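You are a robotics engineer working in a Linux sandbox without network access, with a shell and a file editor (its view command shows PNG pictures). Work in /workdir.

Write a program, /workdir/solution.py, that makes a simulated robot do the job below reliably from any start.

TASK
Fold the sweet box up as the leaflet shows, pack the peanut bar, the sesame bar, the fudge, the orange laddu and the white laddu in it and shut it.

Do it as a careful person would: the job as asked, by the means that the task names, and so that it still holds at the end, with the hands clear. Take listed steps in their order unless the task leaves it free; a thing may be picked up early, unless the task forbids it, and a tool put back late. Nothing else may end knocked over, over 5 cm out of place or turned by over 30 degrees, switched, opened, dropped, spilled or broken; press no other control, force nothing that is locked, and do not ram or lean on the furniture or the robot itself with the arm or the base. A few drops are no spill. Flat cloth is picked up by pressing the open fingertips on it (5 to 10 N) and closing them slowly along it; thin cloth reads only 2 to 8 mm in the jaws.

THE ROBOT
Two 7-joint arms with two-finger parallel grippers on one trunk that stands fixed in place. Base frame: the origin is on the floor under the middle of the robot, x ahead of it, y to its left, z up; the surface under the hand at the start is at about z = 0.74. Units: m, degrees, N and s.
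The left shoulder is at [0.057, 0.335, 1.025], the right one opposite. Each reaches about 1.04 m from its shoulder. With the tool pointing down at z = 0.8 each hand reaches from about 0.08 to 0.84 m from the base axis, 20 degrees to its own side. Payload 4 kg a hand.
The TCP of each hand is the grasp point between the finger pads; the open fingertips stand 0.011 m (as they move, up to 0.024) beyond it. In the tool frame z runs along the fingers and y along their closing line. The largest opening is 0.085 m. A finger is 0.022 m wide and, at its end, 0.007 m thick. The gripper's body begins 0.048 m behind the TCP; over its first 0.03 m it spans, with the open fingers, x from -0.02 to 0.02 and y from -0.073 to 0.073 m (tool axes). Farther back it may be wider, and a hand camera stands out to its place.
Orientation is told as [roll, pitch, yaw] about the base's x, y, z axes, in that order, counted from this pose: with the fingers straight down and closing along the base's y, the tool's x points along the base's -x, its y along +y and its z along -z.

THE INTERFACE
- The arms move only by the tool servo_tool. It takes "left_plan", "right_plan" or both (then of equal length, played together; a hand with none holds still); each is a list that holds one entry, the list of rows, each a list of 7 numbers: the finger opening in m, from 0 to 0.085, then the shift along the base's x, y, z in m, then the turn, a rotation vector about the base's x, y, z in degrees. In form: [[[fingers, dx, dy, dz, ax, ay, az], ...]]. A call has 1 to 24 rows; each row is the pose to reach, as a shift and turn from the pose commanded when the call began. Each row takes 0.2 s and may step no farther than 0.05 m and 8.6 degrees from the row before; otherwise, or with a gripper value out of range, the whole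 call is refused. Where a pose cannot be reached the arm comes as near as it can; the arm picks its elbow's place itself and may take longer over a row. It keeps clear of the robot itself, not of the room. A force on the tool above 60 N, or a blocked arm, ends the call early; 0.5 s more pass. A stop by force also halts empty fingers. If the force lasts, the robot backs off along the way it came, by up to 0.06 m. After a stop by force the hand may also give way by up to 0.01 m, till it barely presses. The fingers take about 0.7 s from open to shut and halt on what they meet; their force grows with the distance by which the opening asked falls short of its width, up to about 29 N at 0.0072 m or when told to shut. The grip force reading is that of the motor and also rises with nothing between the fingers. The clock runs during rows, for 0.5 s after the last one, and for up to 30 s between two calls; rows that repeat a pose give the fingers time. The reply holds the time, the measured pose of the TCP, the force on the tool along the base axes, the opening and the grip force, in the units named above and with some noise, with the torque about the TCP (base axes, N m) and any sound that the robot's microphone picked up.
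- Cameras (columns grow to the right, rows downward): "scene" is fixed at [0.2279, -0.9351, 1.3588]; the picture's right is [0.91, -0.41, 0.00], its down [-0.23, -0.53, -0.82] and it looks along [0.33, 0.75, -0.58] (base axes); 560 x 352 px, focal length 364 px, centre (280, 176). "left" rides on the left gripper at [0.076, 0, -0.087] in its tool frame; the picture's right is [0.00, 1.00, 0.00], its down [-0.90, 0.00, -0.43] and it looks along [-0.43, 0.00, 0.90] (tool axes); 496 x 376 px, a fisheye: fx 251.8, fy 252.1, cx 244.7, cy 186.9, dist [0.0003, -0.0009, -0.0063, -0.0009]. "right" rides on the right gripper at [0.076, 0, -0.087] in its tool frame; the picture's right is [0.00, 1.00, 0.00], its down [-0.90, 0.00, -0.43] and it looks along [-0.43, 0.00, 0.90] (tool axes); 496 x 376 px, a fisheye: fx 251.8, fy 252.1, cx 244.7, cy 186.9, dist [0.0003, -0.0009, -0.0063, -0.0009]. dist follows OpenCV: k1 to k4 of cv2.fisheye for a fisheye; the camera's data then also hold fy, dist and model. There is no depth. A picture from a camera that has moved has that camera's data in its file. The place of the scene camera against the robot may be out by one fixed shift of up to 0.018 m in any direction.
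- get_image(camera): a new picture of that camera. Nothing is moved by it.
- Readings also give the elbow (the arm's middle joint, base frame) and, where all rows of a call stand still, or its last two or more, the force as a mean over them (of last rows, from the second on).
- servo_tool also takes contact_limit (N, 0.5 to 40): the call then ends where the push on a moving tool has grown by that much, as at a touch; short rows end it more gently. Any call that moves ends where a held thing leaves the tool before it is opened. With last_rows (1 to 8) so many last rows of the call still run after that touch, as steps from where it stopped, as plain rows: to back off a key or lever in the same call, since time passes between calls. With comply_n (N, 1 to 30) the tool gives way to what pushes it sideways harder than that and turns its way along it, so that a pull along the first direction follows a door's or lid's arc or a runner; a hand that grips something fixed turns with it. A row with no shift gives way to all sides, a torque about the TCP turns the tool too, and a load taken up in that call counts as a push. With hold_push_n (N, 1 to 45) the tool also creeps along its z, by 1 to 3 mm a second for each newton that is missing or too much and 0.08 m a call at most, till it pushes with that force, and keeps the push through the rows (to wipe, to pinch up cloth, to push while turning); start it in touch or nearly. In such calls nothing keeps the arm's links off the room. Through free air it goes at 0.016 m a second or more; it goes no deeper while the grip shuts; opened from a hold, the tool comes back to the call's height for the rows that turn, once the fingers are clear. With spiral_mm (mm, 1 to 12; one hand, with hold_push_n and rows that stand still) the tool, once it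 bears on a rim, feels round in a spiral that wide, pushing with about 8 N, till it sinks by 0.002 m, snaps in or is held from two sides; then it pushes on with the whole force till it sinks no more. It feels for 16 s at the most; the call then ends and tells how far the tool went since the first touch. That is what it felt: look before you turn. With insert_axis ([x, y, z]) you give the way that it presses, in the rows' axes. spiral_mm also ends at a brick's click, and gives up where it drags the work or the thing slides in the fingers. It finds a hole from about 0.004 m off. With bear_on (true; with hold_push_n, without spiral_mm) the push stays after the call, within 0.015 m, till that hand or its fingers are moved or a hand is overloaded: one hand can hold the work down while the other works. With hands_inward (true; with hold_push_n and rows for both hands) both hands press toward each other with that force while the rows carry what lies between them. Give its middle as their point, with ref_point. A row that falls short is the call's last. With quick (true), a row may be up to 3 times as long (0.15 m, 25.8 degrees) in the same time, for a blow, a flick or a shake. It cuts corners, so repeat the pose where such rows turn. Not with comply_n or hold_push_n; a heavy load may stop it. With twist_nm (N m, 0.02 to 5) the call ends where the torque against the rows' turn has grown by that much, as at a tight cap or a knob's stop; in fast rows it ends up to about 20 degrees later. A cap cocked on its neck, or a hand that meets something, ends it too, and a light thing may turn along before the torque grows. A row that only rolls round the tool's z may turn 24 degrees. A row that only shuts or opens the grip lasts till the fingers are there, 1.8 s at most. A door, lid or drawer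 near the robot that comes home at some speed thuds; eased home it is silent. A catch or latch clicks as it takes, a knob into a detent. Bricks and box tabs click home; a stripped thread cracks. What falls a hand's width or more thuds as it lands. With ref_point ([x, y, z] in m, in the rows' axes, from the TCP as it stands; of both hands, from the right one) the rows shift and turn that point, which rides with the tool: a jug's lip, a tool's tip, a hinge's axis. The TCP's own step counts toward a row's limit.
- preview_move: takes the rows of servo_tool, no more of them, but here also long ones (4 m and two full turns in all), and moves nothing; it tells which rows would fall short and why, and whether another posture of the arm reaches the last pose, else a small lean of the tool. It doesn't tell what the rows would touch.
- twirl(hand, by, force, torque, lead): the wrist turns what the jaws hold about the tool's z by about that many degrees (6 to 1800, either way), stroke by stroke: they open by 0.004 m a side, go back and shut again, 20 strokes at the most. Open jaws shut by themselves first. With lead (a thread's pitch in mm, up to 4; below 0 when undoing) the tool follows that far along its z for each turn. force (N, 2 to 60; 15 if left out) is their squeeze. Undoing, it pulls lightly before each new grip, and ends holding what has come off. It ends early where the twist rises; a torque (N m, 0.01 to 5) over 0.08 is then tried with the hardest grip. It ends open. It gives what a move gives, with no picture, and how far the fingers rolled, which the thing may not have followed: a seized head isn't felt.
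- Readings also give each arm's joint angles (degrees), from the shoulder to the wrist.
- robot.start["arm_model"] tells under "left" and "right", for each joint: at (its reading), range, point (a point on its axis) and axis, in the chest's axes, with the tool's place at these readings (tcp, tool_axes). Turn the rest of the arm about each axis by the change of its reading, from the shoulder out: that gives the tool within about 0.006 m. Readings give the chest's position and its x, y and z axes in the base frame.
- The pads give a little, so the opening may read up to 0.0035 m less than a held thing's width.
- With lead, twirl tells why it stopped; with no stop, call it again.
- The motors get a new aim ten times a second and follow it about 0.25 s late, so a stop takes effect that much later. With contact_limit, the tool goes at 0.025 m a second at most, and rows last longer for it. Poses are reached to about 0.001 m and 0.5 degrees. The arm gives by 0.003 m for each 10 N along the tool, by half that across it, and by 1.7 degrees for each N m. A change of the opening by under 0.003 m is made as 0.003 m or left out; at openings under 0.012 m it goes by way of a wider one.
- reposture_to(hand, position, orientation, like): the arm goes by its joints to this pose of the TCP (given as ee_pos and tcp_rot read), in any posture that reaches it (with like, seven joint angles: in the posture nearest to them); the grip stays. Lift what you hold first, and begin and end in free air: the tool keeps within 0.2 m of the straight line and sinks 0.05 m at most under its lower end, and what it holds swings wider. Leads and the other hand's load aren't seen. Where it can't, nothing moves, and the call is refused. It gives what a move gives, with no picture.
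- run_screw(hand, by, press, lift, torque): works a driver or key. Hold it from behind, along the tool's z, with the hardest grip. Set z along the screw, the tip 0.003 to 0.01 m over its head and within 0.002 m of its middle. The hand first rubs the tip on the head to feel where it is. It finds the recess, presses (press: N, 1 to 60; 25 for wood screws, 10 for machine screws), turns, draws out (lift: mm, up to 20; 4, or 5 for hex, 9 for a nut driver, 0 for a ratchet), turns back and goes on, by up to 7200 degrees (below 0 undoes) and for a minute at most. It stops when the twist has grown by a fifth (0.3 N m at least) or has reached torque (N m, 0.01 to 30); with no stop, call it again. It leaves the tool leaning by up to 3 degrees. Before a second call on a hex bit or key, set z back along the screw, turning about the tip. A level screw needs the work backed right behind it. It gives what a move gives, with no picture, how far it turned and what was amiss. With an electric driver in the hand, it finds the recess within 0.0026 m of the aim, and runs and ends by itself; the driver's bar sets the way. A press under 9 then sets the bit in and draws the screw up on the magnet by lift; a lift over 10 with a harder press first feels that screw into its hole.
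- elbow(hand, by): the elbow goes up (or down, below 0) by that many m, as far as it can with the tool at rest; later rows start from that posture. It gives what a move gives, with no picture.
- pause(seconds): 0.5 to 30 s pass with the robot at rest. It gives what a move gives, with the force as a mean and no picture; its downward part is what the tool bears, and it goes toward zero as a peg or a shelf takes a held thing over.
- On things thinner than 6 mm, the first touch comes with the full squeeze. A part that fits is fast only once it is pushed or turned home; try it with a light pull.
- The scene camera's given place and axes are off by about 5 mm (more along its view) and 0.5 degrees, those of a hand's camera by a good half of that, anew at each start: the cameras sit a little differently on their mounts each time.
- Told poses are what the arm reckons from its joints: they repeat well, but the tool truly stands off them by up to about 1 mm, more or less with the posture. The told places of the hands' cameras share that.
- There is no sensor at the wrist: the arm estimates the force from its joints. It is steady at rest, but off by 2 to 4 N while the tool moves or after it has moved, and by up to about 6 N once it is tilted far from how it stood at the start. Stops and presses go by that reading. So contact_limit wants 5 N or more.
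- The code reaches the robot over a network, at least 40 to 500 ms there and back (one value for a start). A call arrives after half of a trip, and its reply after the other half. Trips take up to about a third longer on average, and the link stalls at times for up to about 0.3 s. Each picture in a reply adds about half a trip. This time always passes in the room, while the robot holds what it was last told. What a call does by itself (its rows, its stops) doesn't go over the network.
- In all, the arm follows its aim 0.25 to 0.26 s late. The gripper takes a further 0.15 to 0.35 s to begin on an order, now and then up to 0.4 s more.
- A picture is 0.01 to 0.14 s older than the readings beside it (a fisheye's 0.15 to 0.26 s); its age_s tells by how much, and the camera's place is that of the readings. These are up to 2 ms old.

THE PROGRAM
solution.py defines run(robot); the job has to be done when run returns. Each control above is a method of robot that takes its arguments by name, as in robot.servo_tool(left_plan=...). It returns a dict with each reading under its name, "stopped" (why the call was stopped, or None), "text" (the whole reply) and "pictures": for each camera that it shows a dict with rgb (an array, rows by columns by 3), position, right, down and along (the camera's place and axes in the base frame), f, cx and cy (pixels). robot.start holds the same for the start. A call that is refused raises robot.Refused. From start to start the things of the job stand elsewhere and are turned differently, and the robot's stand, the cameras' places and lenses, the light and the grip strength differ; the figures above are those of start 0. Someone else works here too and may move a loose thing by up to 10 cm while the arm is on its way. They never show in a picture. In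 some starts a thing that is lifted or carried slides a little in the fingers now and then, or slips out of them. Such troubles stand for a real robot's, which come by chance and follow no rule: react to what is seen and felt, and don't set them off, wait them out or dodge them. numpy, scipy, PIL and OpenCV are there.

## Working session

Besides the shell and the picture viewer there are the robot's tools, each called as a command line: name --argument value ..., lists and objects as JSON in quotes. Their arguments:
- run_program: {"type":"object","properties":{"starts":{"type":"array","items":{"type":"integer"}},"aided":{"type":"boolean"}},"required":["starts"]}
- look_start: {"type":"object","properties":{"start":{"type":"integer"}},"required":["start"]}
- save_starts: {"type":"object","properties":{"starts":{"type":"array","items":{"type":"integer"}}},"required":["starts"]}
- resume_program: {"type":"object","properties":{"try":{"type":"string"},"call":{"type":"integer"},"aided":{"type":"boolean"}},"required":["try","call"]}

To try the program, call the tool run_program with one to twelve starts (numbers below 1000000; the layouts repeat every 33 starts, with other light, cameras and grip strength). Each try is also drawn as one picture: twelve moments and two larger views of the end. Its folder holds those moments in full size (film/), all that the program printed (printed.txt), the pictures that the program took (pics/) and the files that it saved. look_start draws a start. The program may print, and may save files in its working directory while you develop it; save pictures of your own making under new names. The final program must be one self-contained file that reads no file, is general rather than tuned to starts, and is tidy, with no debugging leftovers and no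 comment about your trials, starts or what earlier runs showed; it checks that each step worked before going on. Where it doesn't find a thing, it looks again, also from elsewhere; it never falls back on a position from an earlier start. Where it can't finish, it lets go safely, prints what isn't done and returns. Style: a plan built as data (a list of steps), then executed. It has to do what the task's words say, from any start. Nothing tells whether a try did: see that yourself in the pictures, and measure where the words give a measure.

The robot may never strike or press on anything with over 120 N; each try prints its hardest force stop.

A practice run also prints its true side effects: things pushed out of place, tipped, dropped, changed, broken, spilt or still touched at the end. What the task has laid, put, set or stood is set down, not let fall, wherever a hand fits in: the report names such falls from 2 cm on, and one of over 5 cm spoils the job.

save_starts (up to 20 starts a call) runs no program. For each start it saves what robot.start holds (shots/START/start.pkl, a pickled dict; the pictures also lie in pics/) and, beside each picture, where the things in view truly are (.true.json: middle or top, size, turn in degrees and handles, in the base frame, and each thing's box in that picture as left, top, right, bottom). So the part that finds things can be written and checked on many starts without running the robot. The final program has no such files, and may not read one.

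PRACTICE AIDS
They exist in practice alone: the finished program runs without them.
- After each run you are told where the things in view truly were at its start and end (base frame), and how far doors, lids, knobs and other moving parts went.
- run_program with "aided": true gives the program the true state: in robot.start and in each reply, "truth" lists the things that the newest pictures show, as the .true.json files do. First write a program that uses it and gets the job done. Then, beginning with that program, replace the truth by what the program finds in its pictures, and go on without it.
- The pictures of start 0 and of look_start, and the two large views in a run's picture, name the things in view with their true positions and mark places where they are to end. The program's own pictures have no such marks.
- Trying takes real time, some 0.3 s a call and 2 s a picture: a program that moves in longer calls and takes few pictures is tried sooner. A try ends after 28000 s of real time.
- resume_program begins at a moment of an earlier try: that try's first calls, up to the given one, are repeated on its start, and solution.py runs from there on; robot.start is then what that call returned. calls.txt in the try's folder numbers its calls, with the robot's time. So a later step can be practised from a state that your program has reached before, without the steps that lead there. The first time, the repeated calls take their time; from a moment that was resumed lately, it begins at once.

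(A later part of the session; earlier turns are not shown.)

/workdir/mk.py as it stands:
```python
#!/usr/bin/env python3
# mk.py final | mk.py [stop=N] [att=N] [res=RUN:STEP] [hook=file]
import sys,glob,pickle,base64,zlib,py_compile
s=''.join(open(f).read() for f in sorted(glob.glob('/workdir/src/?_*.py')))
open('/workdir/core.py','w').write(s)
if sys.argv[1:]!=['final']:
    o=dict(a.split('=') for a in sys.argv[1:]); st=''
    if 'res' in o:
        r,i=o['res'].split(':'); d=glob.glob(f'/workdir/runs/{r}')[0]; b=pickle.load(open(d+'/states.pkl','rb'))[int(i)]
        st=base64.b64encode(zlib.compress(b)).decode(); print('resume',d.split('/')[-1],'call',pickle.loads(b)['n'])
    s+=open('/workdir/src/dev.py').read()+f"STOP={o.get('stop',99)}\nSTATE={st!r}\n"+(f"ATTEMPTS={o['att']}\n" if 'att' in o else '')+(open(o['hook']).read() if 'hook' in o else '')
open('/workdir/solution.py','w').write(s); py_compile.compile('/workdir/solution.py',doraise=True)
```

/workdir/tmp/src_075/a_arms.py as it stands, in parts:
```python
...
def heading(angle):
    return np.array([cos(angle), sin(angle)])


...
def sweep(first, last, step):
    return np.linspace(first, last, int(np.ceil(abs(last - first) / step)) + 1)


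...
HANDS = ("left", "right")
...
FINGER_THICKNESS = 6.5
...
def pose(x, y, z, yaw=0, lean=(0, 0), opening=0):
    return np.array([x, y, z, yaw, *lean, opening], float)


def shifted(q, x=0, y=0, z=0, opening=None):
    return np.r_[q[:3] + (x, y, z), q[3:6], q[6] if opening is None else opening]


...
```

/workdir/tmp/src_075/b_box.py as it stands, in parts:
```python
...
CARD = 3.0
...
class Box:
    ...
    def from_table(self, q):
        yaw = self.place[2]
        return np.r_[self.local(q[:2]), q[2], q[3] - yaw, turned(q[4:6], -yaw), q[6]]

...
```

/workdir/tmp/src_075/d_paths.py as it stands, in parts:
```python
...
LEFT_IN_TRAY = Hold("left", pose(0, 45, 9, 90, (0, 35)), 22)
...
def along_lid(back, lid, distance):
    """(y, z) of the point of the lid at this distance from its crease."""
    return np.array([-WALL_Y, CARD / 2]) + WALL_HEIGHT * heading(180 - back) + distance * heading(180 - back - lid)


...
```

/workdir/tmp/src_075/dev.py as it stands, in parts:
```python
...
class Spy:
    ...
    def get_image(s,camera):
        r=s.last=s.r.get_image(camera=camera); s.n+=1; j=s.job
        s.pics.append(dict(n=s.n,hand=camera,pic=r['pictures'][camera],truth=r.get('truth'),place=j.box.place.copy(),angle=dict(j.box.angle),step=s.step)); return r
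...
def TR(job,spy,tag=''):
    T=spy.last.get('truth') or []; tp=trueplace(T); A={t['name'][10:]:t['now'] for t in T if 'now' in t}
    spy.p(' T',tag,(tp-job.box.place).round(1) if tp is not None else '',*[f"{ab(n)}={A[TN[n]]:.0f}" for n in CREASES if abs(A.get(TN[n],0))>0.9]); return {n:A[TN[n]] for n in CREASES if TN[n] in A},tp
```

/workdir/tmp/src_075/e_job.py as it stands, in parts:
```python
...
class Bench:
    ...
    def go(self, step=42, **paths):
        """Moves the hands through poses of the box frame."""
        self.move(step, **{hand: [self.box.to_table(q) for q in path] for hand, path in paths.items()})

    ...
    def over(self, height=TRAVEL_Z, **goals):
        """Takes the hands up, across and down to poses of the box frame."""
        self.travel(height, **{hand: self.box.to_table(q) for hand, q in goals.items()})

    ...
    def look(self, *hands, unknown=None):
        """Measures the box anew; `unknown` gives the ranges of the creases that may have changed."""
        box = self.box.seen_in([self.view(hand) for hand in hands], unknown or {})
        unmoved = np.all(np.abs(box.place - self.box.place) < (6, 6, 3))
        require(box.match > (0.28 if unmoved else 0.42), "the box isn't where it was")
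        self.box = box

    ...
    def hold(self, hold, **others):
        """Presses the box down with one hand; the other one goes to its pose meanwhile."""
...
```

View /workdir/tmp/leaf.png

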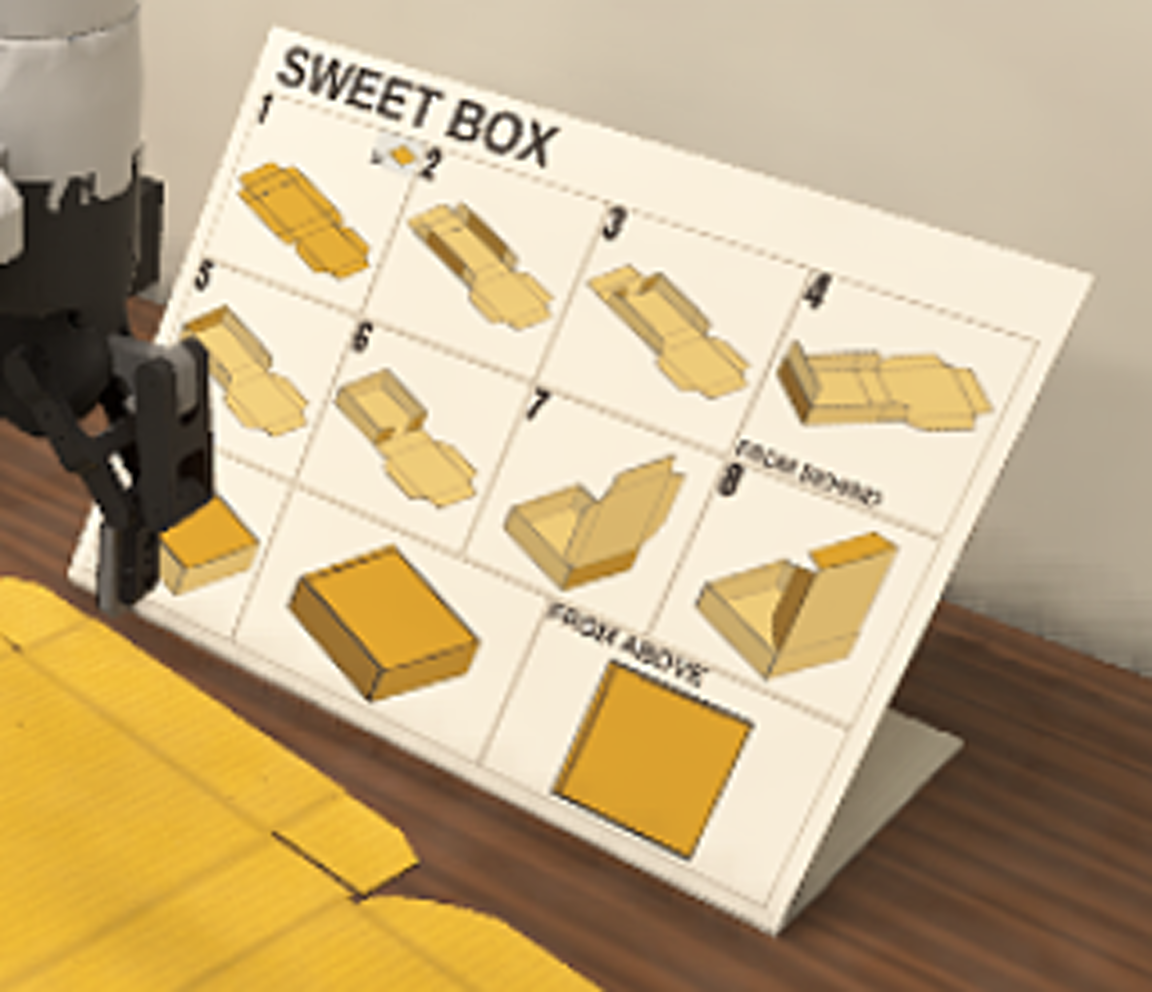

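```bash
cd /workdir && cat src/dev.py && sed -n '/^def make_panel_map/,$p' src/b_box.py && cat h3.py | head -30 && ./st 074_start66 13 && ./st 074_start66 14 && ./st 074_start66 15 && ./st 074_start66 16 && ./st 074_start66 17 && ./st 074_start66 18
```

```text
# ======================= development harness (not part of the final file)
import pickle,base64,zlib,sys,time,traceback
TN={'front wall':'front wall','wall top':'wall top','inner wall':'inner wall','back wall':'back wall','lid':'lid','flap':'lid flap'}
for e_,t_ in (('near','right'),('far','left')): TN.update({e_+' side':t_+' side',e_+' front ear':t_+' front ear',e_+' back ear':t_+' back ear',e_+' wing':t_+' lid wing'})
def ab(n): return {'far wing':'fwi','near wing':'nwi'}.get(n) or ''.join(w[0] for w in n.split())
def trueplace(T):
    K={'front wall':(0,96.6),'back wall':(0,-96.6),'left side':(91.5,0),'right side':(-91.5,0)}; A=[];B=[]
    for t in T:
        if t['name']=='sweet box': A.append((0,0)); B.append(t['centre'][:2])
        elif t['name'][10:] in K: A.append(K[t['name'][10:]]); B.append(t['pivot'][:2])
    if len(A)<2: return None
    a=np.array(A)@[1,1j]; b=np.array(B)@[1,1j]*1000; r=np.sum((b-b.mean())*np.conj(a-a.mean())); r/=abs(r); o=b.mean()-r*a.mean()
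    return np.array([o.real,o.imag,np.degrees(np.angle(r))])
Bench.felt=lambda j,h:np.r_[turned(j.arms.force(h)[:2],-j.box.place[2]),j.arms.force(h)[2]]
class Spy:
    def __init__(s,robot): s.r=robot; s.start=robot.start; s.Refused=robot.Refused; s.n=0; s.tp=np.zeros(3); s.A={}; np.set_printoptions(suppress=True); s.log=open('log.txt','w'); s.jl=open('joints.txt','w'); s.pics=[]; s.last=robot.start; s.job=None
    def p(s,*a): print(*a,file=s.log,flush=True)
    def servo_tool(s,**k):
        r=s.last=s.r.servo_tool(**k); s.n+=1; j=s.job; j.arms.reading=r
        f=sys._getframe(1)
        while f.f_code.co_name in ('move','go','travel','over','feel_along'): f=f.f_back
        print(s.n,f.f_code.co_name,*[f"{h[0]} {np.round(r[h+'_joint angles']).astype(int).tolist()} {np.round(j.arms.measured(h)[:6]).astype(int).tolist()}" for h in HANDS if h+'_plan' in k],file=s.jl,flush=True)
        o=f"  {s.n} {f.f_code.co_name}:{f.f_lineno-f.f_code.co_firstlineno} t{r['t']:.0f}"
        for h in HANDS:
            if h+'_plan' in k: q=j.tip(h); o+=f" {h[0].upper()}{q[0]:.0f},{q[1]:.0f},{q[2]:.0f}"+(f" w{q[6]:.1f} g{j.arms.grip_force(h):.0f}" if (j.arms.grip_force(h)>1 and q[6]>.3 and f.f_code.co_name!='carry') or f.f_code.co_name=='close_on' else '')
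            F=j.felt(h)
            if np.abs(F).max()>2.5: o+=f" f{h[0]}("+' '.join(f'{x:.0f}' for x in F)+')'
            J=np.array(r[h+'_joint angles']); lim=np.abs(J-(0,0,0,73.5,0,0,0))>np.array([175,126,175,71.5,175,117,175])-4
            if h+'_plan' in k and (lim.any() or J[5]<8 or J[1]<8): s.p(f'!J {s.n}',h,*J.round().astype(int))
        A={t['name'][10:]:t['now'] for t in r.get('truth') or [] if 'now' in t}
        for n in CREASES:
            if abs(A.get(TN[n],s.A.get(n,0))-s.A.get(n,0))>2.5: s.A[n]=A[TN[n]]; o+=f" *{ab(n)}{s.A[n]:.0f}"
        tp=trueplace(r.get('truth') or [])
        if tp is not None and np.any(np.abs(tp-s.tp)>(2.5,2.5,1.5)): o+=' *box'+','.join(f'{x:.0f}' for x in tp-j.box.place); s.tp=tp
        s.p(o)
        for l in r['text'].split('\n'):
            if not l.startswith(('t:','left_','right_','chest','stops so')) and 'joints allow' not in l: s.p(f'!! {s.n}',l[:170])
        return r
    def reposture_to(s,**k):
        r=s.last=s.r.reposture_to(**k); s.n+=1; s.p('!! reposture',r[k['hand']+'_joint angles'],r['stopped']); return r
    def get_image(s,camera):
        r=s.last=s.r.get_image(camera=camera); s.n+=1; j=s.job
        s.pics.append(dict(n=s.n,hand=camera,pic=r['pictures'][camera],truth=r.get('truth'),place=j.box.place.copy(),angle=dict(j.box.angle),step=s.step)); return r
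def run(robot):
    spy=Spy(robot); job=spy.job=Job(spy); first=0; states={}
    HOLDS=[None,LEFT_ON_FLOOR,RIGHT_ON_FLOOR,LEFT_ON_LID,LEFT_IN_TRAY]
    if STATE:
        S=pickle.loads(zlib.decompress(base64.b64decode(STATE))); spy.n=S.pop('n'); w=S.pop('what'); first=[p.what for p in PLAN].index(w)
        job.box.place=S.pop('place'); job.box.angle=S.pop('angle'); job.arms.aim=S.pop('aim'); job.arms.clicks=S.pop('clicks'); job.holding=HOLDS[S.pop('hold')]; job.__dict__.update(S)
    fit=Box.fit
    def logfit(b,views,reach,doubt,errors=None):
        r=fit(b,views,reach,doubt,errors)
        if reach[-1]<=3:
            T=spy.last.get('truth') or []; tp=trueplace(T); A={t['name'][10:]:t['now'] for t in T if 'now' in t}
            o=f" V{spy.n} {b.match:.2f} at {b.place.round(1)}"+(f" err {(b.place-tp).round(1)}" if tp is not None else '')
            for n in CREASES:
                a=b.angle[n]; t=A.get(TN[n])
                if n not in ("wall top","inner wall") and (abs(a-shown.get(n,0))>5 or (t is not None and abs(a-t)>5)): o+=f" {ab(n)}={a:.0f}"+(f"/{t:.0f}" if t is not None else ''); shown[n]=a
            spy.p(re.sub(' +',' ',o))
            if errors: spy.p(' V cal',*[e.round(1).tolist() for e in errors.values()])
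        return r
    rows0=Arms.rows
    def rows(a,paths,step):
        R=rows0(a,paths,step)
        if sys._getframe(1).f_code.co_name=='move':
            g=min(gap_between(**{**a.aim,**r}) for r in R)
            if g<0: spy.p(f'!G {spy.n+1} gap {g:.0f}')
        return R
    Arms.rows=rows
    shown={}; Box.fit=logfit
    so=sort_out
    def logsort(found):
        P=so(found); T={t['name']:t for t in spy.last.get('truth') or []}; o=f' S{spy.n}'
        for sc,n,p in found:
            if P.get(n) is p and sc!=1: o+=f" {n.split()[0]} {sc:.2f} "+(f"e{(p[:2]-np.array(T[n]['centre'][:2])*1000).round().tolist()}" if n in T else str(p.round().tolist()))
        spy.p(o.replace('.0,',',').replace('.0]',']')); return P
    globals()['sort_out']=logsort
    si=sightings
    def logsight(view,name,c,r):
        S=si(view,name,c,r)
        if r<20: spy.p(f' A{spy.n}',*[f'{sc:.2f} {(p-c)[:2].round()}' for sc,_,p in S[:1]])
        return S
    globals()['sightings']=logsight
    globals()['print']=lambda *a,**k:(__builtins__['print'] if isinstance(__builtins__,dict) else __builtins__.print)(*(a if k else ('XX',spy.n)+a+(() if sys.exc_info()[0] in (Trouble,None) else (traceback.format_exc()[-600:],))),**(k or dict(file=spy.log,flush=True)))
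    lg=job.let_go
    def let_go(): spy.get_image('scene'); return lg() if ATTEMPTS>1 else None
    job.let_go=let_go
    try:
        for i,step in list(enumerate(PLAN))[first:]:
            S={k:v for k,v in job.__dict__.items() if k not in ('robot','arms','box','holding','let_go')}
            S.update(n=spy.n,what=step.what,place=job.box.place,angle=job.box.angle,aim=job.arms.aim,clicks=job.arms.clicks,hold=[h is job.holding for h in HOLDS].index(True))
            states[i]=pickle.dumps(S); spy.step=i
            spy.p(f"== {i} {step.what} (call {spy.n}, t {job.arms.reading['t']:.0f})"+(f" edge {job.table_edge} work {job.work_place}" if i==2 else ''))
            if i==STOP: HOOK(job,spy); break
            if not carry_out(job,step): spy.p('XX FAILED'); break
        else: spy.p(f"== DONE t {job.arms.reading['t']:.0f}")
    except Exception: spy.p('XX',traceback.format_exc()[-900:])
    finally:
        pickle.dump(states,open('states.pkl','wb')); pickle.dump(dict(pics=spy.pics,gain=job.gain,errors=job.errors),open('out.pkl','wb'))
def HOOK(job,spy): pass
def TR(job,spy,tag=''):
    T=spy.last.get('truth') or []; tp=trueplace(T); A={t['name'][10:]:t['now'] for t in T if 'now' in t}
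    spy.p(' T',tag,(tp-job.box.place).round(1) if tp is not None else '',*[f"{ab(n)}={A[TN[n]]:.0f}" for n in CREASES if abs(A.get(TN[n],0))>0.9]); return {n:A[TN[n]] for n in CREASES if TN[n] in A},tp
def make_panel_map():
    """A raster of the flat blank that holds each panel's number."""
    raster = np.full((300 * MAP_SCALE, 592 * MAP_SCALE), NOTHING, np.int16)
    for number, panel in enumerate(PANELS.values()):
        corners = (panel.outline - MAP_CORNER)[:, ::-1] * MAP_SCALE
        cv2.fillPoly(raster, [corners.astype(np.int32)], number)
    return raster


def make_rim():
    """Points along the panels' outlines: panel number, place and outward normal."""
    rim = []
    for number, panel in enumerate(PANELS.values()):
        sense = np.sign(cv2.contourArea(panel.outline.astype(np.float32), True))
        for a, b in zip(panel.outline, np.roll(panel.outline, -1, 0)):
            length = np.linalg.norm(b - a)
            along = (b - a) / length
            if length > 9:
                rim += [(number, *(a + s * along), *turned(along, -90 * sense)) for s in sweep(4, length - 4, 6)]
    rim = np.array(rim)
    return rim[:, 0].astype(int), rim[:, 1:3], rim[:, 3:5]


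PANEL_MAP = make_panel_map()
RIM_PANEL, RIM_POINT, RIM_NORMAL = make_rim()


def family(name):
    """A panel and all that hangs on it."""
    return [name] + [n for child in NAMES if PANELS[child].parent == name for n in family(child)]


class Box:
    """Where the box lies and how far each crease is folded, kept up to date from pictures."""

    def __init__(self, place=(0, 0, 0), angle=None):
        self.place = np.array(place, float)
        self.angle = dict(angle or dict.fromkeys(CREASES, 0.0))
        self.match = 0.0

    def to_table(self, q):
        yaw = self.place[2]
        return np.r_[turned(q[:2], yaw) + self.place[:2], q[2], q[3] + yaw, turned(q[4:6], yaw), q[6]]

    def from_table(self, q):
        yaw = self.place[2]
        return np.r_[self.local(q[:2]), q[2], q[3] - yaw, turned(q[4:6], -yaw), q[6]]

    def local(self, points):
        return turned(points - self.place[:2], -self.place[2])

    def frames(self):
        """For each panel, the turn and shift that take the flat blank to the table frame."""
        turns, shifts = [rotation((0, 0, self.place[2]))], [np.r_[self.place[:2], 0]]
        for name in CREASES:
            parent, hinge, out, _ = PANELS[name]
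            number = NAMES.index(parent)
            fold = rotation(np.array([out[1], -out[0], 0]) * self.angle[name])
            pivot = np.array([*hinge, CARD / 2])
            turns.append(turns[number] @ fold)
            shifts.append(turns[number] @ (pivot - fold @ pivot) + shifts[number])
        return np.array(turns), np.array(shifts)

    def folded(self, numbers, points):
        turns, shifts = self.frames()
        return np.einsum("nij,nj->ni", turns[numbers], points) + shifts[numbers]

    def corners(self, name):
        outline = PANELS[name].outline
        return self.folded([NAMES.index(name)] * len(outline), np.c_[outline, np.full(len(outline), CARD)])

    def cast(self, view, rays, names=NAMES):
        """What each ray meets first (a panel's number, CUT_EDGE or NOTHING), and how far off."""
        met, depth = np.full(len(rays), NOTHING), np.full(len(rays), np.inf)
        turns, shifts = self.frames()
        for number in map(NAMES.index, names):
            eye, ways = (view.at - shifts[number]) @ turns[number], rays @ turns[number]
            near = CARD if eye[2] > CARD / 2 else 0
            for level, what in ((near, number), (CARD - near, CUT_EDGE)):
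                far = (level - eye[2]) / (ways[:, 2] + 1e-12)
                cell = (eye[:2] + far[:, None] * ways[:, :2] - MAP_CORNER) * MAP_SCALE
                cell = np.clip(cell, 0, np.array(PANEL_MAP.shape) - 1).astype(int)
                hit = (PANEL_MAP[cell[:, 0], cell[:, 1]] == number) & (far > 0) & (far < depth)
                met[hit], depth[hit] = what, far[hit]
        return met, depth

    def sought_in(self, views, most_turn=180):
        """The box as it is found roughly, anywhere on the table: where most of it falls on card in the pictures."""
        cell, half = 6, 65
        xs, ys = np.arange(-60, 1250, cell), np.arange(-950, 750, cell)
        spots = np.argwhere(PANEL_MAP[::12, ::12] >= 0) * 12
        flat = np.c_[spots / MAP_SCALE + MAP_CORNER, np.zeros(len(spots))]
        points = Box(angle=self.angle).folded(PANEL_MAP[tuple(spots.T)], flat)
        levels = CARD + 16 * np.round(points[:, 2] / 16)
        evidence = {z: card_evidence(views, grid(xs, ys, z)) for z in set(levels)}
        found = []
        for yaw in self.place[2] + sweep(-most_turn, most_turn, 3):
            cells, scores = np.int32(np.round(turned(points[:, :2], yaw) / cell + half)), 0
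            for z, layer in evidence.items():
                shape = np.zeros((2 * half + 1,) * 2, np.float32)
                np.add.at(shape, tuple(cells[levels == z].T), 1)
                scores += cv2.matchTemplate(layer, shape, cv2.TM_CCORR)
            _, score, _, (column, row) = cv2.minMaxLoc(scores)
            found.append((score, xs[row + half], ys[column + half], yaw))
        return Box(max(found)[1:], self.angle)

    def seen_in(self, views, unknown):
        """The box as it is seen near this place; `unknown` gives the ranges of the creases that may have changed."""
        box = Box(self.place, self.angle)
        for reaches_mm in ((20, 8), (35, 20, 12, 8)):
            box.fit(views, reaches_mm, {})
            for name, (low, high) in unknown.items():
                box.scan(views, name, low, high)
            box.fit(views, (5, 3), {name: 2.0 for name in CREASES if box.angle[name]})
            if box.match > 0.6:
                break
        return box

    def scan(self, views, name, low, high):
        """Sets one crease to the angle at which the box looks most like the pictures."""
        moving, angles = family(name), sweep(low, high, 3)
        swept = []
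        for self.angle[name] in angles[::3]:
            swept += [self.corners(n) for n in moving]
        scores = np.zeros(len(angles))
        for view in views:
            area = np.zeros(view.clear.shape, np.uint8)
            cv2.fillConvexPoly(area, cv2.convexHull(np.int32(view.project(np.concatenate(swept)))), 1)
            rows, columns = np.nonzero(cv2.dilate(area, disc(6)) * view.clear)
            every = len(rows) // 6000 + 1
            rows, columns = rows[::every], columns[::every]
            rays, votes = view.rays(np.c_[columns, rows]), 2 * view.card[rows, columns] - 1
            rest, rest_depth = self.cast(view, rays, [n for n in NAMES if n not in moving])
            for k, self.angle[name] in enumerate(angles):
                met, depth = self.cast(view, rays, moving)
                met = np.where(depth < rest_depth, met, rest)
                scores[k] += every * (votes[met >= 0].sum() + view.cut[rows, columns][met == CUT_EDGE].sum())
        self.angle[name] = angles[np.argmax(scores)]

    def match_edges(self, view, reach):
        """Pairs the rim points in sight with yellow edges at most `reach` off; also counts the former."""
        turns, shifts = self.frames()
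        above = np.einsum("ni,ni->n", view.at - shifts, turns[:, :, 2]) > CARD / 2
        flat = np.c_[RIM_POINT, CARD * above[RIM_PANEL]]
        points = self.folded(RIM_PANEL, flat)
        pixels = view.project(points)
        along, outward = (view.project(self.folded(RIM_PANEL, flat + np.c_[way, np.zeros(len(way))])) - pixels
                          for way in (turned(RIM_NORMAL, 90), RIM_NORMAL))
        normals = turned(along, 90) / (np.linalg.norm(along, axis=1, keepdims=True) + 1e-9)
        normals *= np.sign(np.sum(normals * outward, axis=1, keepdims=True))
        keep = sample(view.clear, pixels[None])[0] > 0.99
        for offset in (-3, 1.5, 3.5):
            met, _ = self.cast(view, view.rays(pixels + offset * normals))
            keep &= met == RIM_PANEL if offset < 0 else met < 0
        keep[0] |= not keep.any()
        numbers, flat, pixels, normals = RIM_PANEL[keep], flat[keep], pixels[keep], normals[keep]
        scale = view.focal[0] / np.linalg.norm(points[keep] - view.at, axis=1)
        limit = np.clip(reach * scale, 2, 60)[:, None]
        offsets = np.arange(-int(limit.max()) - 4, int(limit.max()) + 5)
        lines = pixels[:, None] + offsets[None, :, None] * normals[:, None]
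        profile, card = sample(view.yellowness, lines), sample(view.card, lines)
        inner, outer = np.roll(profile, 3, 1), np.roll(profile, -3, 1)
        drop = np.roll(profile, 1, 1) - np.roll(profile, -1, 1)
        before, after = np.roll(drop, 1, 1), np.roll(drop, -1, 1)
        edge = ((drop >= before) & (drop > after) & (drop > 0.2 * inner) & (outer < 0.55 * inner)
                & (np.roll(card, 3, 1) > 0.5) & (sample(view.clear, lines) > 0.99) & (np.abs(offsets) <= limit))
        best = np.arange(len(edge)), np.argmin(np.where(edge, np.abs(offsets), 999), axis=1)
        fine = (after - before)[best] / (2 * np.maximum((2 * drop - before - after)[best], 1e-6))
        seen = pixels + (offsets[best[1]] + fine)[:, None] * normals
        return [part[edge[best]] for part in (numbers, flat, seen, normals, scale)], len(numbers)

    def fit(self, views, reaches_mm, doubt, errors=None):
        """Fits the place, the creases in `doubt` and, if given, the cameras' errors to the edges seen.

        `match` then tells what share of the rim points in sight lie on an edge.
        """
        hands = list(errors or ())
        prior = np.r_[self.place, [self.angle[name] for name in doubt], np.zeros(8 * len(hands))]
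        spread = np.r_[30, 30, 10, list(doubt.values()), np.tile(CAMERA_DOUBT, len(hands))]

        def misses(x):
            values = prior + x * spread
            self.place = values[:3]
            self.angle.update(zip(doubt, values[3:]))
            if errors:
                errors.update(zip(hands, values[3 + len(doubt):].reshape(-1, 8)))
                for view in views:
                    view.correct(errors[view.hand])
            turns, shifts = self.frames()
            parts = []
            for view, (numbers, flat, seen, normals, scale) in zip(views, matches):
                pixels = view.project(np.einsum("nij,nj->ni", turns[numbers], flat) + shifts[numbers])
                parts.append((np.sum((pixels - seen) * normals, axis=1) + view.spread) / np.hypot(0.4, 0.4 * scale))
            return np.concatenate(parts)

        def costs(x, slack):
            miss = misses(x) / slack
            return np.r_[np.sign(miss) * np.sqrt(np.log1p(miss ** 2)), 2 * x]

        x = np.zeros(len(prior))
        for reach in reaches_mm:
            matches, counts = zip(*(self.match_edges(view, reach) for view in views))
            x = least_squares(costs, x, args=(max(1, reach / 2),), max_nfev=6, ftol=1e-3).x
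            good = np.sum(np.abs(misses(x)) < 2.5)
        self.match = good / max(sum(counts), 90)


_ro=Folder.roll_over
def ro(self):
    _ro(self)
    if not hasattr(self,'_x'): self._x=1; raise Trouble('test')
if TESTRETRY: Folder.roll_over=ro
== 13 draw the tray nearer (call 159, t 262)
160 draw_near:2 L18,93,74
V162 0.84 at [ 481.6 -186.6 0.4] err [-0.6 1. 0.3]
163 draw_near:7 L18,94,24 w9.6 g11 fl(3 2 1) *box1,0,-0
164 draw_near:13 L17,93,24 w9.6 g11 fl(6 2 0) *box1,0,0
165 draw_near:14 L18,93,89 fl(3 -1 0)
V167 0.89 at [ 471.6 -205.5 0.1] err [-0. 1.1 0.4]
== 14 crease the near wing (call 167, t 274)
V172 0.77 at [ 472.7 -209.4 -0.3] err [-0.7 -0. -0. ]
173 fold_up:12 fl(0 2 22) R-101,-270,-8 fr(-3 2 2)
174 fold_up:13 fl(9 -2 20) R-69,-271,20 w36.4 g2 fr(-6 -1 0) *nwi75 *box1,0,2
V176 0.50 at [ 474.4 -208.7 1.9] err [ 1. 0.7 -0.3] nwi=73/75
V176 0.52 at [ 474.9 -208.7 2. ] err [ 1.5 0.7 -0.2]
177 fold_up:18 fl(9 -4 19) R-36,-269,9 fr(-2 2 6) *nwi163 *box-9,-1,3
178 fold_up:27 fl(9 -3 20) R-79,-270,32 *nwi84
179 fold_up:28 fl(9 -4 20) R-79,-270,76
V181 0.63 at [ 467.1 -209.5 5.2] err [1.2 0.5 0.3] nwi=81/84
== 15 crease the far wing (call 181, t 296)
182 prise:14 L-89,-258,79 fl(1 -1 4) R100,-258,86 *box-6,2,-1
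V184 0.68 at [ 462.5 -207.4 4.7] err [1.2 0.3 0. ]
185 prise:16 L-89,-257,18 w2.8 g32 fl(4 -1 2) *nwi82
186 prise:20 L-92,-258,9 w2.8 g32 fl(2 -1 5) R100,-257,85 *nwi85 *box-3,0,0
187 prise:21 fl(4 -1 6) R81,-258,11
188 prise:23 L-87,-258,16 w3.2 g33 fl(-4 -1 5) R70,-259,9 fr(5 1 4) *fwi62 *box3,-1,-0
189 prise:24 L-90,-257,18 w2.8 g32 fl(4 -2 3) R98,-257,73 *nwi82 *fwi29 *box-1,0,-0
190 prise:27 L-89,-258,78 fl(3 -1 4) R98,-258,73 *box-1,-1,0
V192 0.62 at [ 468.9 -207.8 0.3] err [0.2 0.6 0. ] fwi=25/29
V197 0.79 at [ 471.1 -210.6 0.3] err [1. 0.7 0.1] nwi=76/82
198 fold_up:12 fl(1 0 22) R92,-258,12
199 fold_up:13 fl(1 -1 22) R69,-257,20 w36.4 g2 fr(4 0 -2) *fwi88
V201 0.68 at [ 471.5 -210.7 -0.1] err [ 1.2 0.4 -0.1] nwi=76/82 fwi=90/89
202 fold_up:18 fl(2 -2 21) R38,-258,11 fr(-1 1 6) *fwi161
203 fold_up:25 fl(2 -3 21) R38,-258,5 fr(-1 1 8) *fwi172
204 fold_up:27 fl(2 -2 21) R75,-257,29 *fwi89
205 fold_up:28 fl(2 -2 21) R76,-257,75
V207 0.77 at [ 473.4 -211.9 -1.1] err [1.1 0.2 0.2] nwi=76/82
== 16 crease the flap (call 207, t 334)
208 prise:14 L-90,-205,74 fl(3 -2 4) R-54,-344,86
V210 0.70 at [ 471.6 -210.3 -1. ] err [ 0.2 -0.7 -0.1]
211 prise:16 L-89,-205,15 w3.2 g33 fl(3 -2 4) *nwi78
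212 prise:20 L-90,-204,36 w2.8 g32 fl(3 1 2) R-54,-344,85 *nwi72 *box-2,2,0
213 prise:21 fl(3 0 3) R-53,-325,11
214 prise:23 L-89,-206,14 w3.2 g33 fl(1 17 8) R-52,-317,12 fr(1 -11 10) *f52 *nwi78
215 prise:24 L-90,-205,15 w2.8 g33 fl(4 -1 5) R-53,-342,73 *f23
216 prise:27 L-90,-205,74 fl(4 -2 3) R-54,-342,72
V218 0.82 at [ 470.4 -209.4 -0.4] err [ 0.2 -0.6 -0.3] f=24/23 fwi=83/89
V223 0.80 at [ 471.7 -212.3 -0.2] err [ 0. -0.6 0.1]
224 fold_up:12 fl(0 -1 20) R-54,-337,10
225 fold_up:13 fl(0 1 21) R-54,-311,21 fr(-1 -3 -1) *f89
V227 0.64 at [ 473.7 -209.5 -0.5] err [ 0.5 0.1 -0. ] f=89/89
228 fold_up:18 fl(1 2 22) R-55,-305,33 w36.8 g1 *f104
229 fold_up:27 fl(2 2 22) R-54,-317,28 *f52
230 fold_up:28 fl(1 2 22) R-54,-317,73 fr(-3 1 0)
V232 0.80 at [ 473.3 -209.8 -0.5] err [ 0.1 -0.4 -0.1] f=53/52
== 17 crease the near wing anew (call 232, t 368)
V235 0.78 at [ 472.9 -209.9 -0.5] err [-0.3 -0.5 0. ]
236 fold_up:12 fl(1 2 22) R-93,-270,21 fr(-3 2 0)
237 fold_up:13 fl(1 1 21) R-68,-269,20 fr(-3 2 1) *nwi95
V239 0.72 at [ 474.5 -208.9 -0.7] err [ 1.3 0.5 -0.3] nwi=94/95
240 fold_up:18 fl(2 1 21) R-36,-269,9 fr(-2 3 6) *nwi168
241 fold_up:27 fl(1 1 21) R-79,-269,31 *nwi90
242 fold_up:28 fl(1 1 21) R-80,-269,77
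V244 0.75 at [ 472.5 -209.8 -0.4] err [-0.1 -0.2 -0. ] nwi=88/90
== 18 fold the back wall up (call 244, t 385)
V250 0.80 at [ 472.2 -207.9 -0.6] err [ 0.5 -0. 0.1]
251 raise_back:5 fl(0 0 22) R0,-343,21 w2.8 g33 fr(-1 3 1) *f57
252 raise_back:7 fl(0 -2 21) R0,-170,241 w3.2 g33 fr(-1 2 -4) *l10 *f43
253 raise_back:7 fl(1 0 20) R0,-55,250 w2.8 g32 fr(-1 0 -4) *f40
254 raise_back:8 fl(1 1 21) R0,-271,182 w3.2 g33 *l2 *f45
255 raise_back:9 fl(1 -1 20) R0,-274,230
V257 0.77 at [ 473.4 -209.8 -0.6] err [ 1.2 -0.9 -0.1] bw=25 f=50/45
```

```bash
cd /workdir && cat > h4.py <<'E'
def under_wing(back):
    rim = along_lid(back, 0, 166) + CARD / 2 * heading(270 - back)
    touch = rim - 22 * heading(180 - max(back, 45))
    return pose(-120, *(touch - FINGER_THICKNESS * heading(45)), -180, (0, -45))
def HOOK(job, spy):
    def T(tag): spy.get_image('scene'); TR(job,spy,tag)
    job.hold(LEFT_IN_TRAY, right=shifted(under_wing(0), y=-70, z=58))
    job.look(*HANDS)
    job.go(20, right=[shifted(under_wing(0), y=-12)]); T('under')
    last=0
    for a in (15,35,70,100):
        job.go(20, right=[under_wing(b) for b in sweep(last,a,5)]); last=a; T(a)
    job.go(25, right=[under_wing(b) for b in sweep(100,15,6)]); T('back')
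    job.go(25, right=[shifted(under_wing(15), y=-70, z=50)]); T('off')
    job.over(170, right=pose(0,-200,80,-180,(0,-10)))
    job.go(15, right=[pose(0,-200,-3,-180,(0,-10))]*6); T('flat')
    job.go(15, right=[pose(0,-200,80,-180,(0,-10))]*3); T('free')
    job.go(25, left=[shifted(job.box.from_table(job.arms.aim['left']),z=150)]); T('unheld')
    job.go(15, right=[pose(0,-200,-3,-180,(0,-10))]*6); T('flat unheld')
    job.go(15, right=[pose(0,-200,80,-180,(0,-10))]*3); T('free')
E
./mk.py stop=14 att=1 res=074_start66:14 hook=h4.py
```

```text
resume 074_start66 call 167
```

resume_program --try "074_start66" --call 167 --aided true

```text
start 66: the program ran to its end; ended at 317 s after 29 calls; force stops 0; side effects: none; picture: runs/076_start66/film.png
truly, at the start (base frame, m): sweet box middle [0.576, -0.261, 0.741], turned -168.0 degrees; peanut bar middle [0.748, 0.195, 0.75], turned -121.0 degrees; sweet box inside top [0.576, -0.262, 0.743], turned -168.0 degrees; sesame bar middle [0.549, 0.277, 0.75], turned 161.0 degrees; fudge middle [0.521, 0.137, 0.751], turned 123.0 degrees; orange laddu middle [0.523, 0.026, 0.756], turned -5.0 degrees; white laddu middle [0.687, 0.113, 0.756], turned 163.0 degrees; sweet box right front ear middle [0.437, -0.165, 0.741], turned to -0.0 degrees (shut 90.0, open 0.0); sweet box front wall middle [0.551, -0.141, 0.741], turned to -0.0 degrees (shut 90.0, open 0.0); sweet box right side middle [0.461, -0.285, 0.741], turned to 0.0 degrees (shut 90.0, open 0.0); sweet box wall top middle [0.545, -0.113, 0.741], turned to -0.0 degrees (shut 90.0, open 0.0); sweet box inner wall middle [0.539, -0.085, 0.741], turned to 0.0 degrees (shut 90.0, open 0.0); sweet box left front ear middle [0.666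, -0.117, 0.741], turned to -0.0 degrees (shut 90.0, open 0.0); sweet box left side middle [0.691, -0.237, 0.741], turned to 0.0 degrees (shut 90.0, open 0.0); sweet box right back ear middle [0.486, -0.404, 0.741], turned to 0.0 degrees (shut 90.0, open 0.0); sweet box back wall middle [0.601, -0.38, 0.741], turned to -0.0 degrees (shut 90.0, open 0.0)
truly, at the end (base frame, m): sweet box middle [0.47, -0.203, 0.741], turned -180.0 degrees; peanut bar middle [0.748, 0.195, 0.75], turned -121.0 degrees; sweet box inside top [0.47, -0.205, 0.743], turned -180.0 degrees; sesame bar middle [0.549, 0.277, 0.75], turned 161.0 degrees; fudge middle [0.521, 0.137, 0.751], turned 123.0 degrees; orange laddu middle [0.462, 0.09, 0.756], turned -6.0 degrees; white laddu middle [0.687, 0.113, 0.756], turned 163.0 degrees; sweet box lid middle [0.471, -0.442, 0.742], turned to -0.4 degrees (shut 90.0, open 0.0); sweet box wall top middle [0.47, -0.109, 0.792], turned to 90.6 degrees (shut 90.0, open 0.0); sweet box back wall middle [0.471, -0.325, 0.742], turned to 0.3 degrees (shut 90.0, open 0.0); sweet box inner wall middle [0.47, -0.113, 0.767], turned to 88.6 degrees (shut 90.0, open 0.0); sweet box front wall middle [0.47, -0.106, 0.767], turned to 89.4 degrees (shut 90.0, open 0.0); sweet box left lid wing middle [0.578, -0.445, 0.742], turned to 0.1 degrees (shut 90.0, open 0.0); sweet box left back ear middle [0.534, -0.296, 0.767], turned to 89.1 degrees (shut 90.0, open 0.0); sweet box right lid wing middle [0.364, -0.446, 0.742], turned to 1.2 degrees (shut 90.0, open 0.0); sweet box right back ear middle [0.407, -0.297, 0.767], turned to 89.1 degrees (shut 90.0, open 0.0)
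truly, parts that move: sweet box right front ear turns from 90 (shut) to 0 (open) degrees: -0 at the start, -75 to 132.5 on the way, 89.6 at the end; sweet box front wall turns from 90 (shut) to 0 (open) degrees: -0 at the start, -0 to 91.6 on the way, 89.4 at the end; sweet box right side turns from 90 (shut) to 0 (open) degrees: 0 at the start, 0 to 160.9 on the way, 89.4 at the end; sweet box wall top turns from 90 (shut) to 0 (open) degrees: -0 at the start, -0 to 93.1 on the way, 90.6 at the end; sweet box inner wall turns from 90 (shut) to 0 (open) degrees: 0 at the start, 0 to 121.7 on the way, 88.6 at the end; sweet box left front ear turns from 90 (shut) to 0 (open) degrees: -0 at the start, -76.7 to 133.7 on the way, 89.6 at the end; sweet box left side turns from 90 (shut) to 0 (open) degrees: 0 at the start, 0 to 160.8 on the way, 89.4 at the end; sweet box right back ear turns from 90 (shut) to 0 (open) degrees: 0 at the start, -75 to 172 on the way, 89.1 at the end
```

```bash
cd /workdir && cat runs/076_start66/log.txt; python3 - <<'E'
import pickle,cv2,numpy as np
P=[p for p in pickle.load(open('/workdir/runs/076_start66/out.pkl','rb'))['pics'] if p['hand']=='scene']
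ims=[]
for p in P:
    im=cv2.resize(p['pic']['rgb'][:,:,::-1].copy(),None,fx=.7,fy=.7,interpolation=cv2.INTER_AREA); cv2.putText(im,str(p['n']),(5,22),0,.7,(0,0,255),2); ims.append(im)
while len(ims)%4: ims.append(ims[0]*0)
cv2.imwrite('/workdir/tmp/m.png',np.vstack([np.hstack(ims[i:i+4]) for i in range(0,len(ims),4)]))
E
```

```text
== 14 crease the near wing (call 167, t 275)
  168 hold:7 t280 L-1,45,16 fl(3 -2 2) R-120,-373,37 *fw89 *wt91 *iw88 *ns90 *nfe90 *fs90 *ffe90 *box0,-1,-0
  169 hold:8 t281 L1,41,9 fl(-2 -1 25)
 V171 0.92 at [ 471.7 -207.4 -0.3] err [ 0.1 -0.8 -0.1] fw=89/89 ns=90/90 nfe=89/90 nbe=86 fs=89/90 ffe=89/90 fbe=86
  172 HOOK:4 t284 fl(-1 -3 24) R-121,-314,-21 fr(-3 3 1)
 T under [-0.1  1.   0.1] fw=89 wt=91 iw=88 ns=90 fs=89 ffe=90
  174 HOOK:7 t285 fl(-1 -1 24) R-121,-296,36 fr(-3 2 0) *l8
 T 15 [-0.1  1.   0.1] fw=89 wt=91 iw=88 l=8 ns=90 fs=89 ffe=90
  176 HOOK:7 t287 fl(-1 0 26) R-120,-265,104 fr(-3 1 0) *l13
 T 35 [-0.1  1.   0. ] fw=89 wt=91 iw=88 bw=26 l=13 ns=90 nbe=89 fs=89 ffe=90 fbe=89
  178 HOOK:7 t290 fl(-0 -1 26) R-120,-169,179 fr(-4 0 1) *bw61 *nbe89 *fbe89
 T 70 [-0.1  1.   0.1] fw=89 wt=91 iw=88 l=12 ns=90 nwi=1 fs=89 ffe=90
  180 HOOK:7 t292 fl(-0 0 26) R-120,-69,189
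 T 100 [-0.1  1.   0.1] fw=89 wt=91 iw=88 l=12 ns=90 nwi=1 fs=89 ffe=90
  182 HOOK:8 t297 fl(0 -1 25) R-120,-295,36 fr(-2 3 3) *l-1
 T back [-0.1  1.   0.1] fw=89 wt=91 iw=88 ns=90 nwi=1 fs=89 ffe=90
  184 HOOK:9 t299 fl(-0 -2 24) R-120,-365,85 fr(-3 2 1)
 T off [-0.1  1.   0. ] fw=89 wt=91 iw=88 bw=29 ns=90 nbe=89 nwi=1 fs=89 ffe=90 fbe=89
  186 HOOK:10 t303 fl(-0 -2 24) R0,-200,79 *bw29
  187 HOOK:11 t306 fl(0 -2 24) R0,-200,2 fr(-5 2 16) *bw-0
 T flat [-0.1  1.   0. ] fw=89 wt=91 iw=88 ns=89 nwi=1 fs=89 ffe=90
  189 HOOK:12 t309 fl(-0 -1 24) R1,-200,79
 T free [-0.1  1.   0. ] fw=89 wt=91 iw=89 ns=89 nbe=89 fs=89 ffe=90
  191 HOOK:13 t311 L-0,47,143 fl(3 -0 2) *box-1,5,1
 T unheld [-1.4  4.7  0.6] fw=89 wt=91 iw=89 nbe=89 nwi=1 fbe=89
  193 HOOK:14 t314 R0,-200,2 fr(-5 0 15)
 T flat unheld [-1.4  4.7  0.6] fw=89 wt=91 iw=89 nbe=89 nwi=1 fbe=89
  195 HOOK:15 t317 R1,-200,79
 T free [-1.4  4.7  0.6] fw=89 wt=91 iw=89 nbe=89 nwi=1 fbe=89
```

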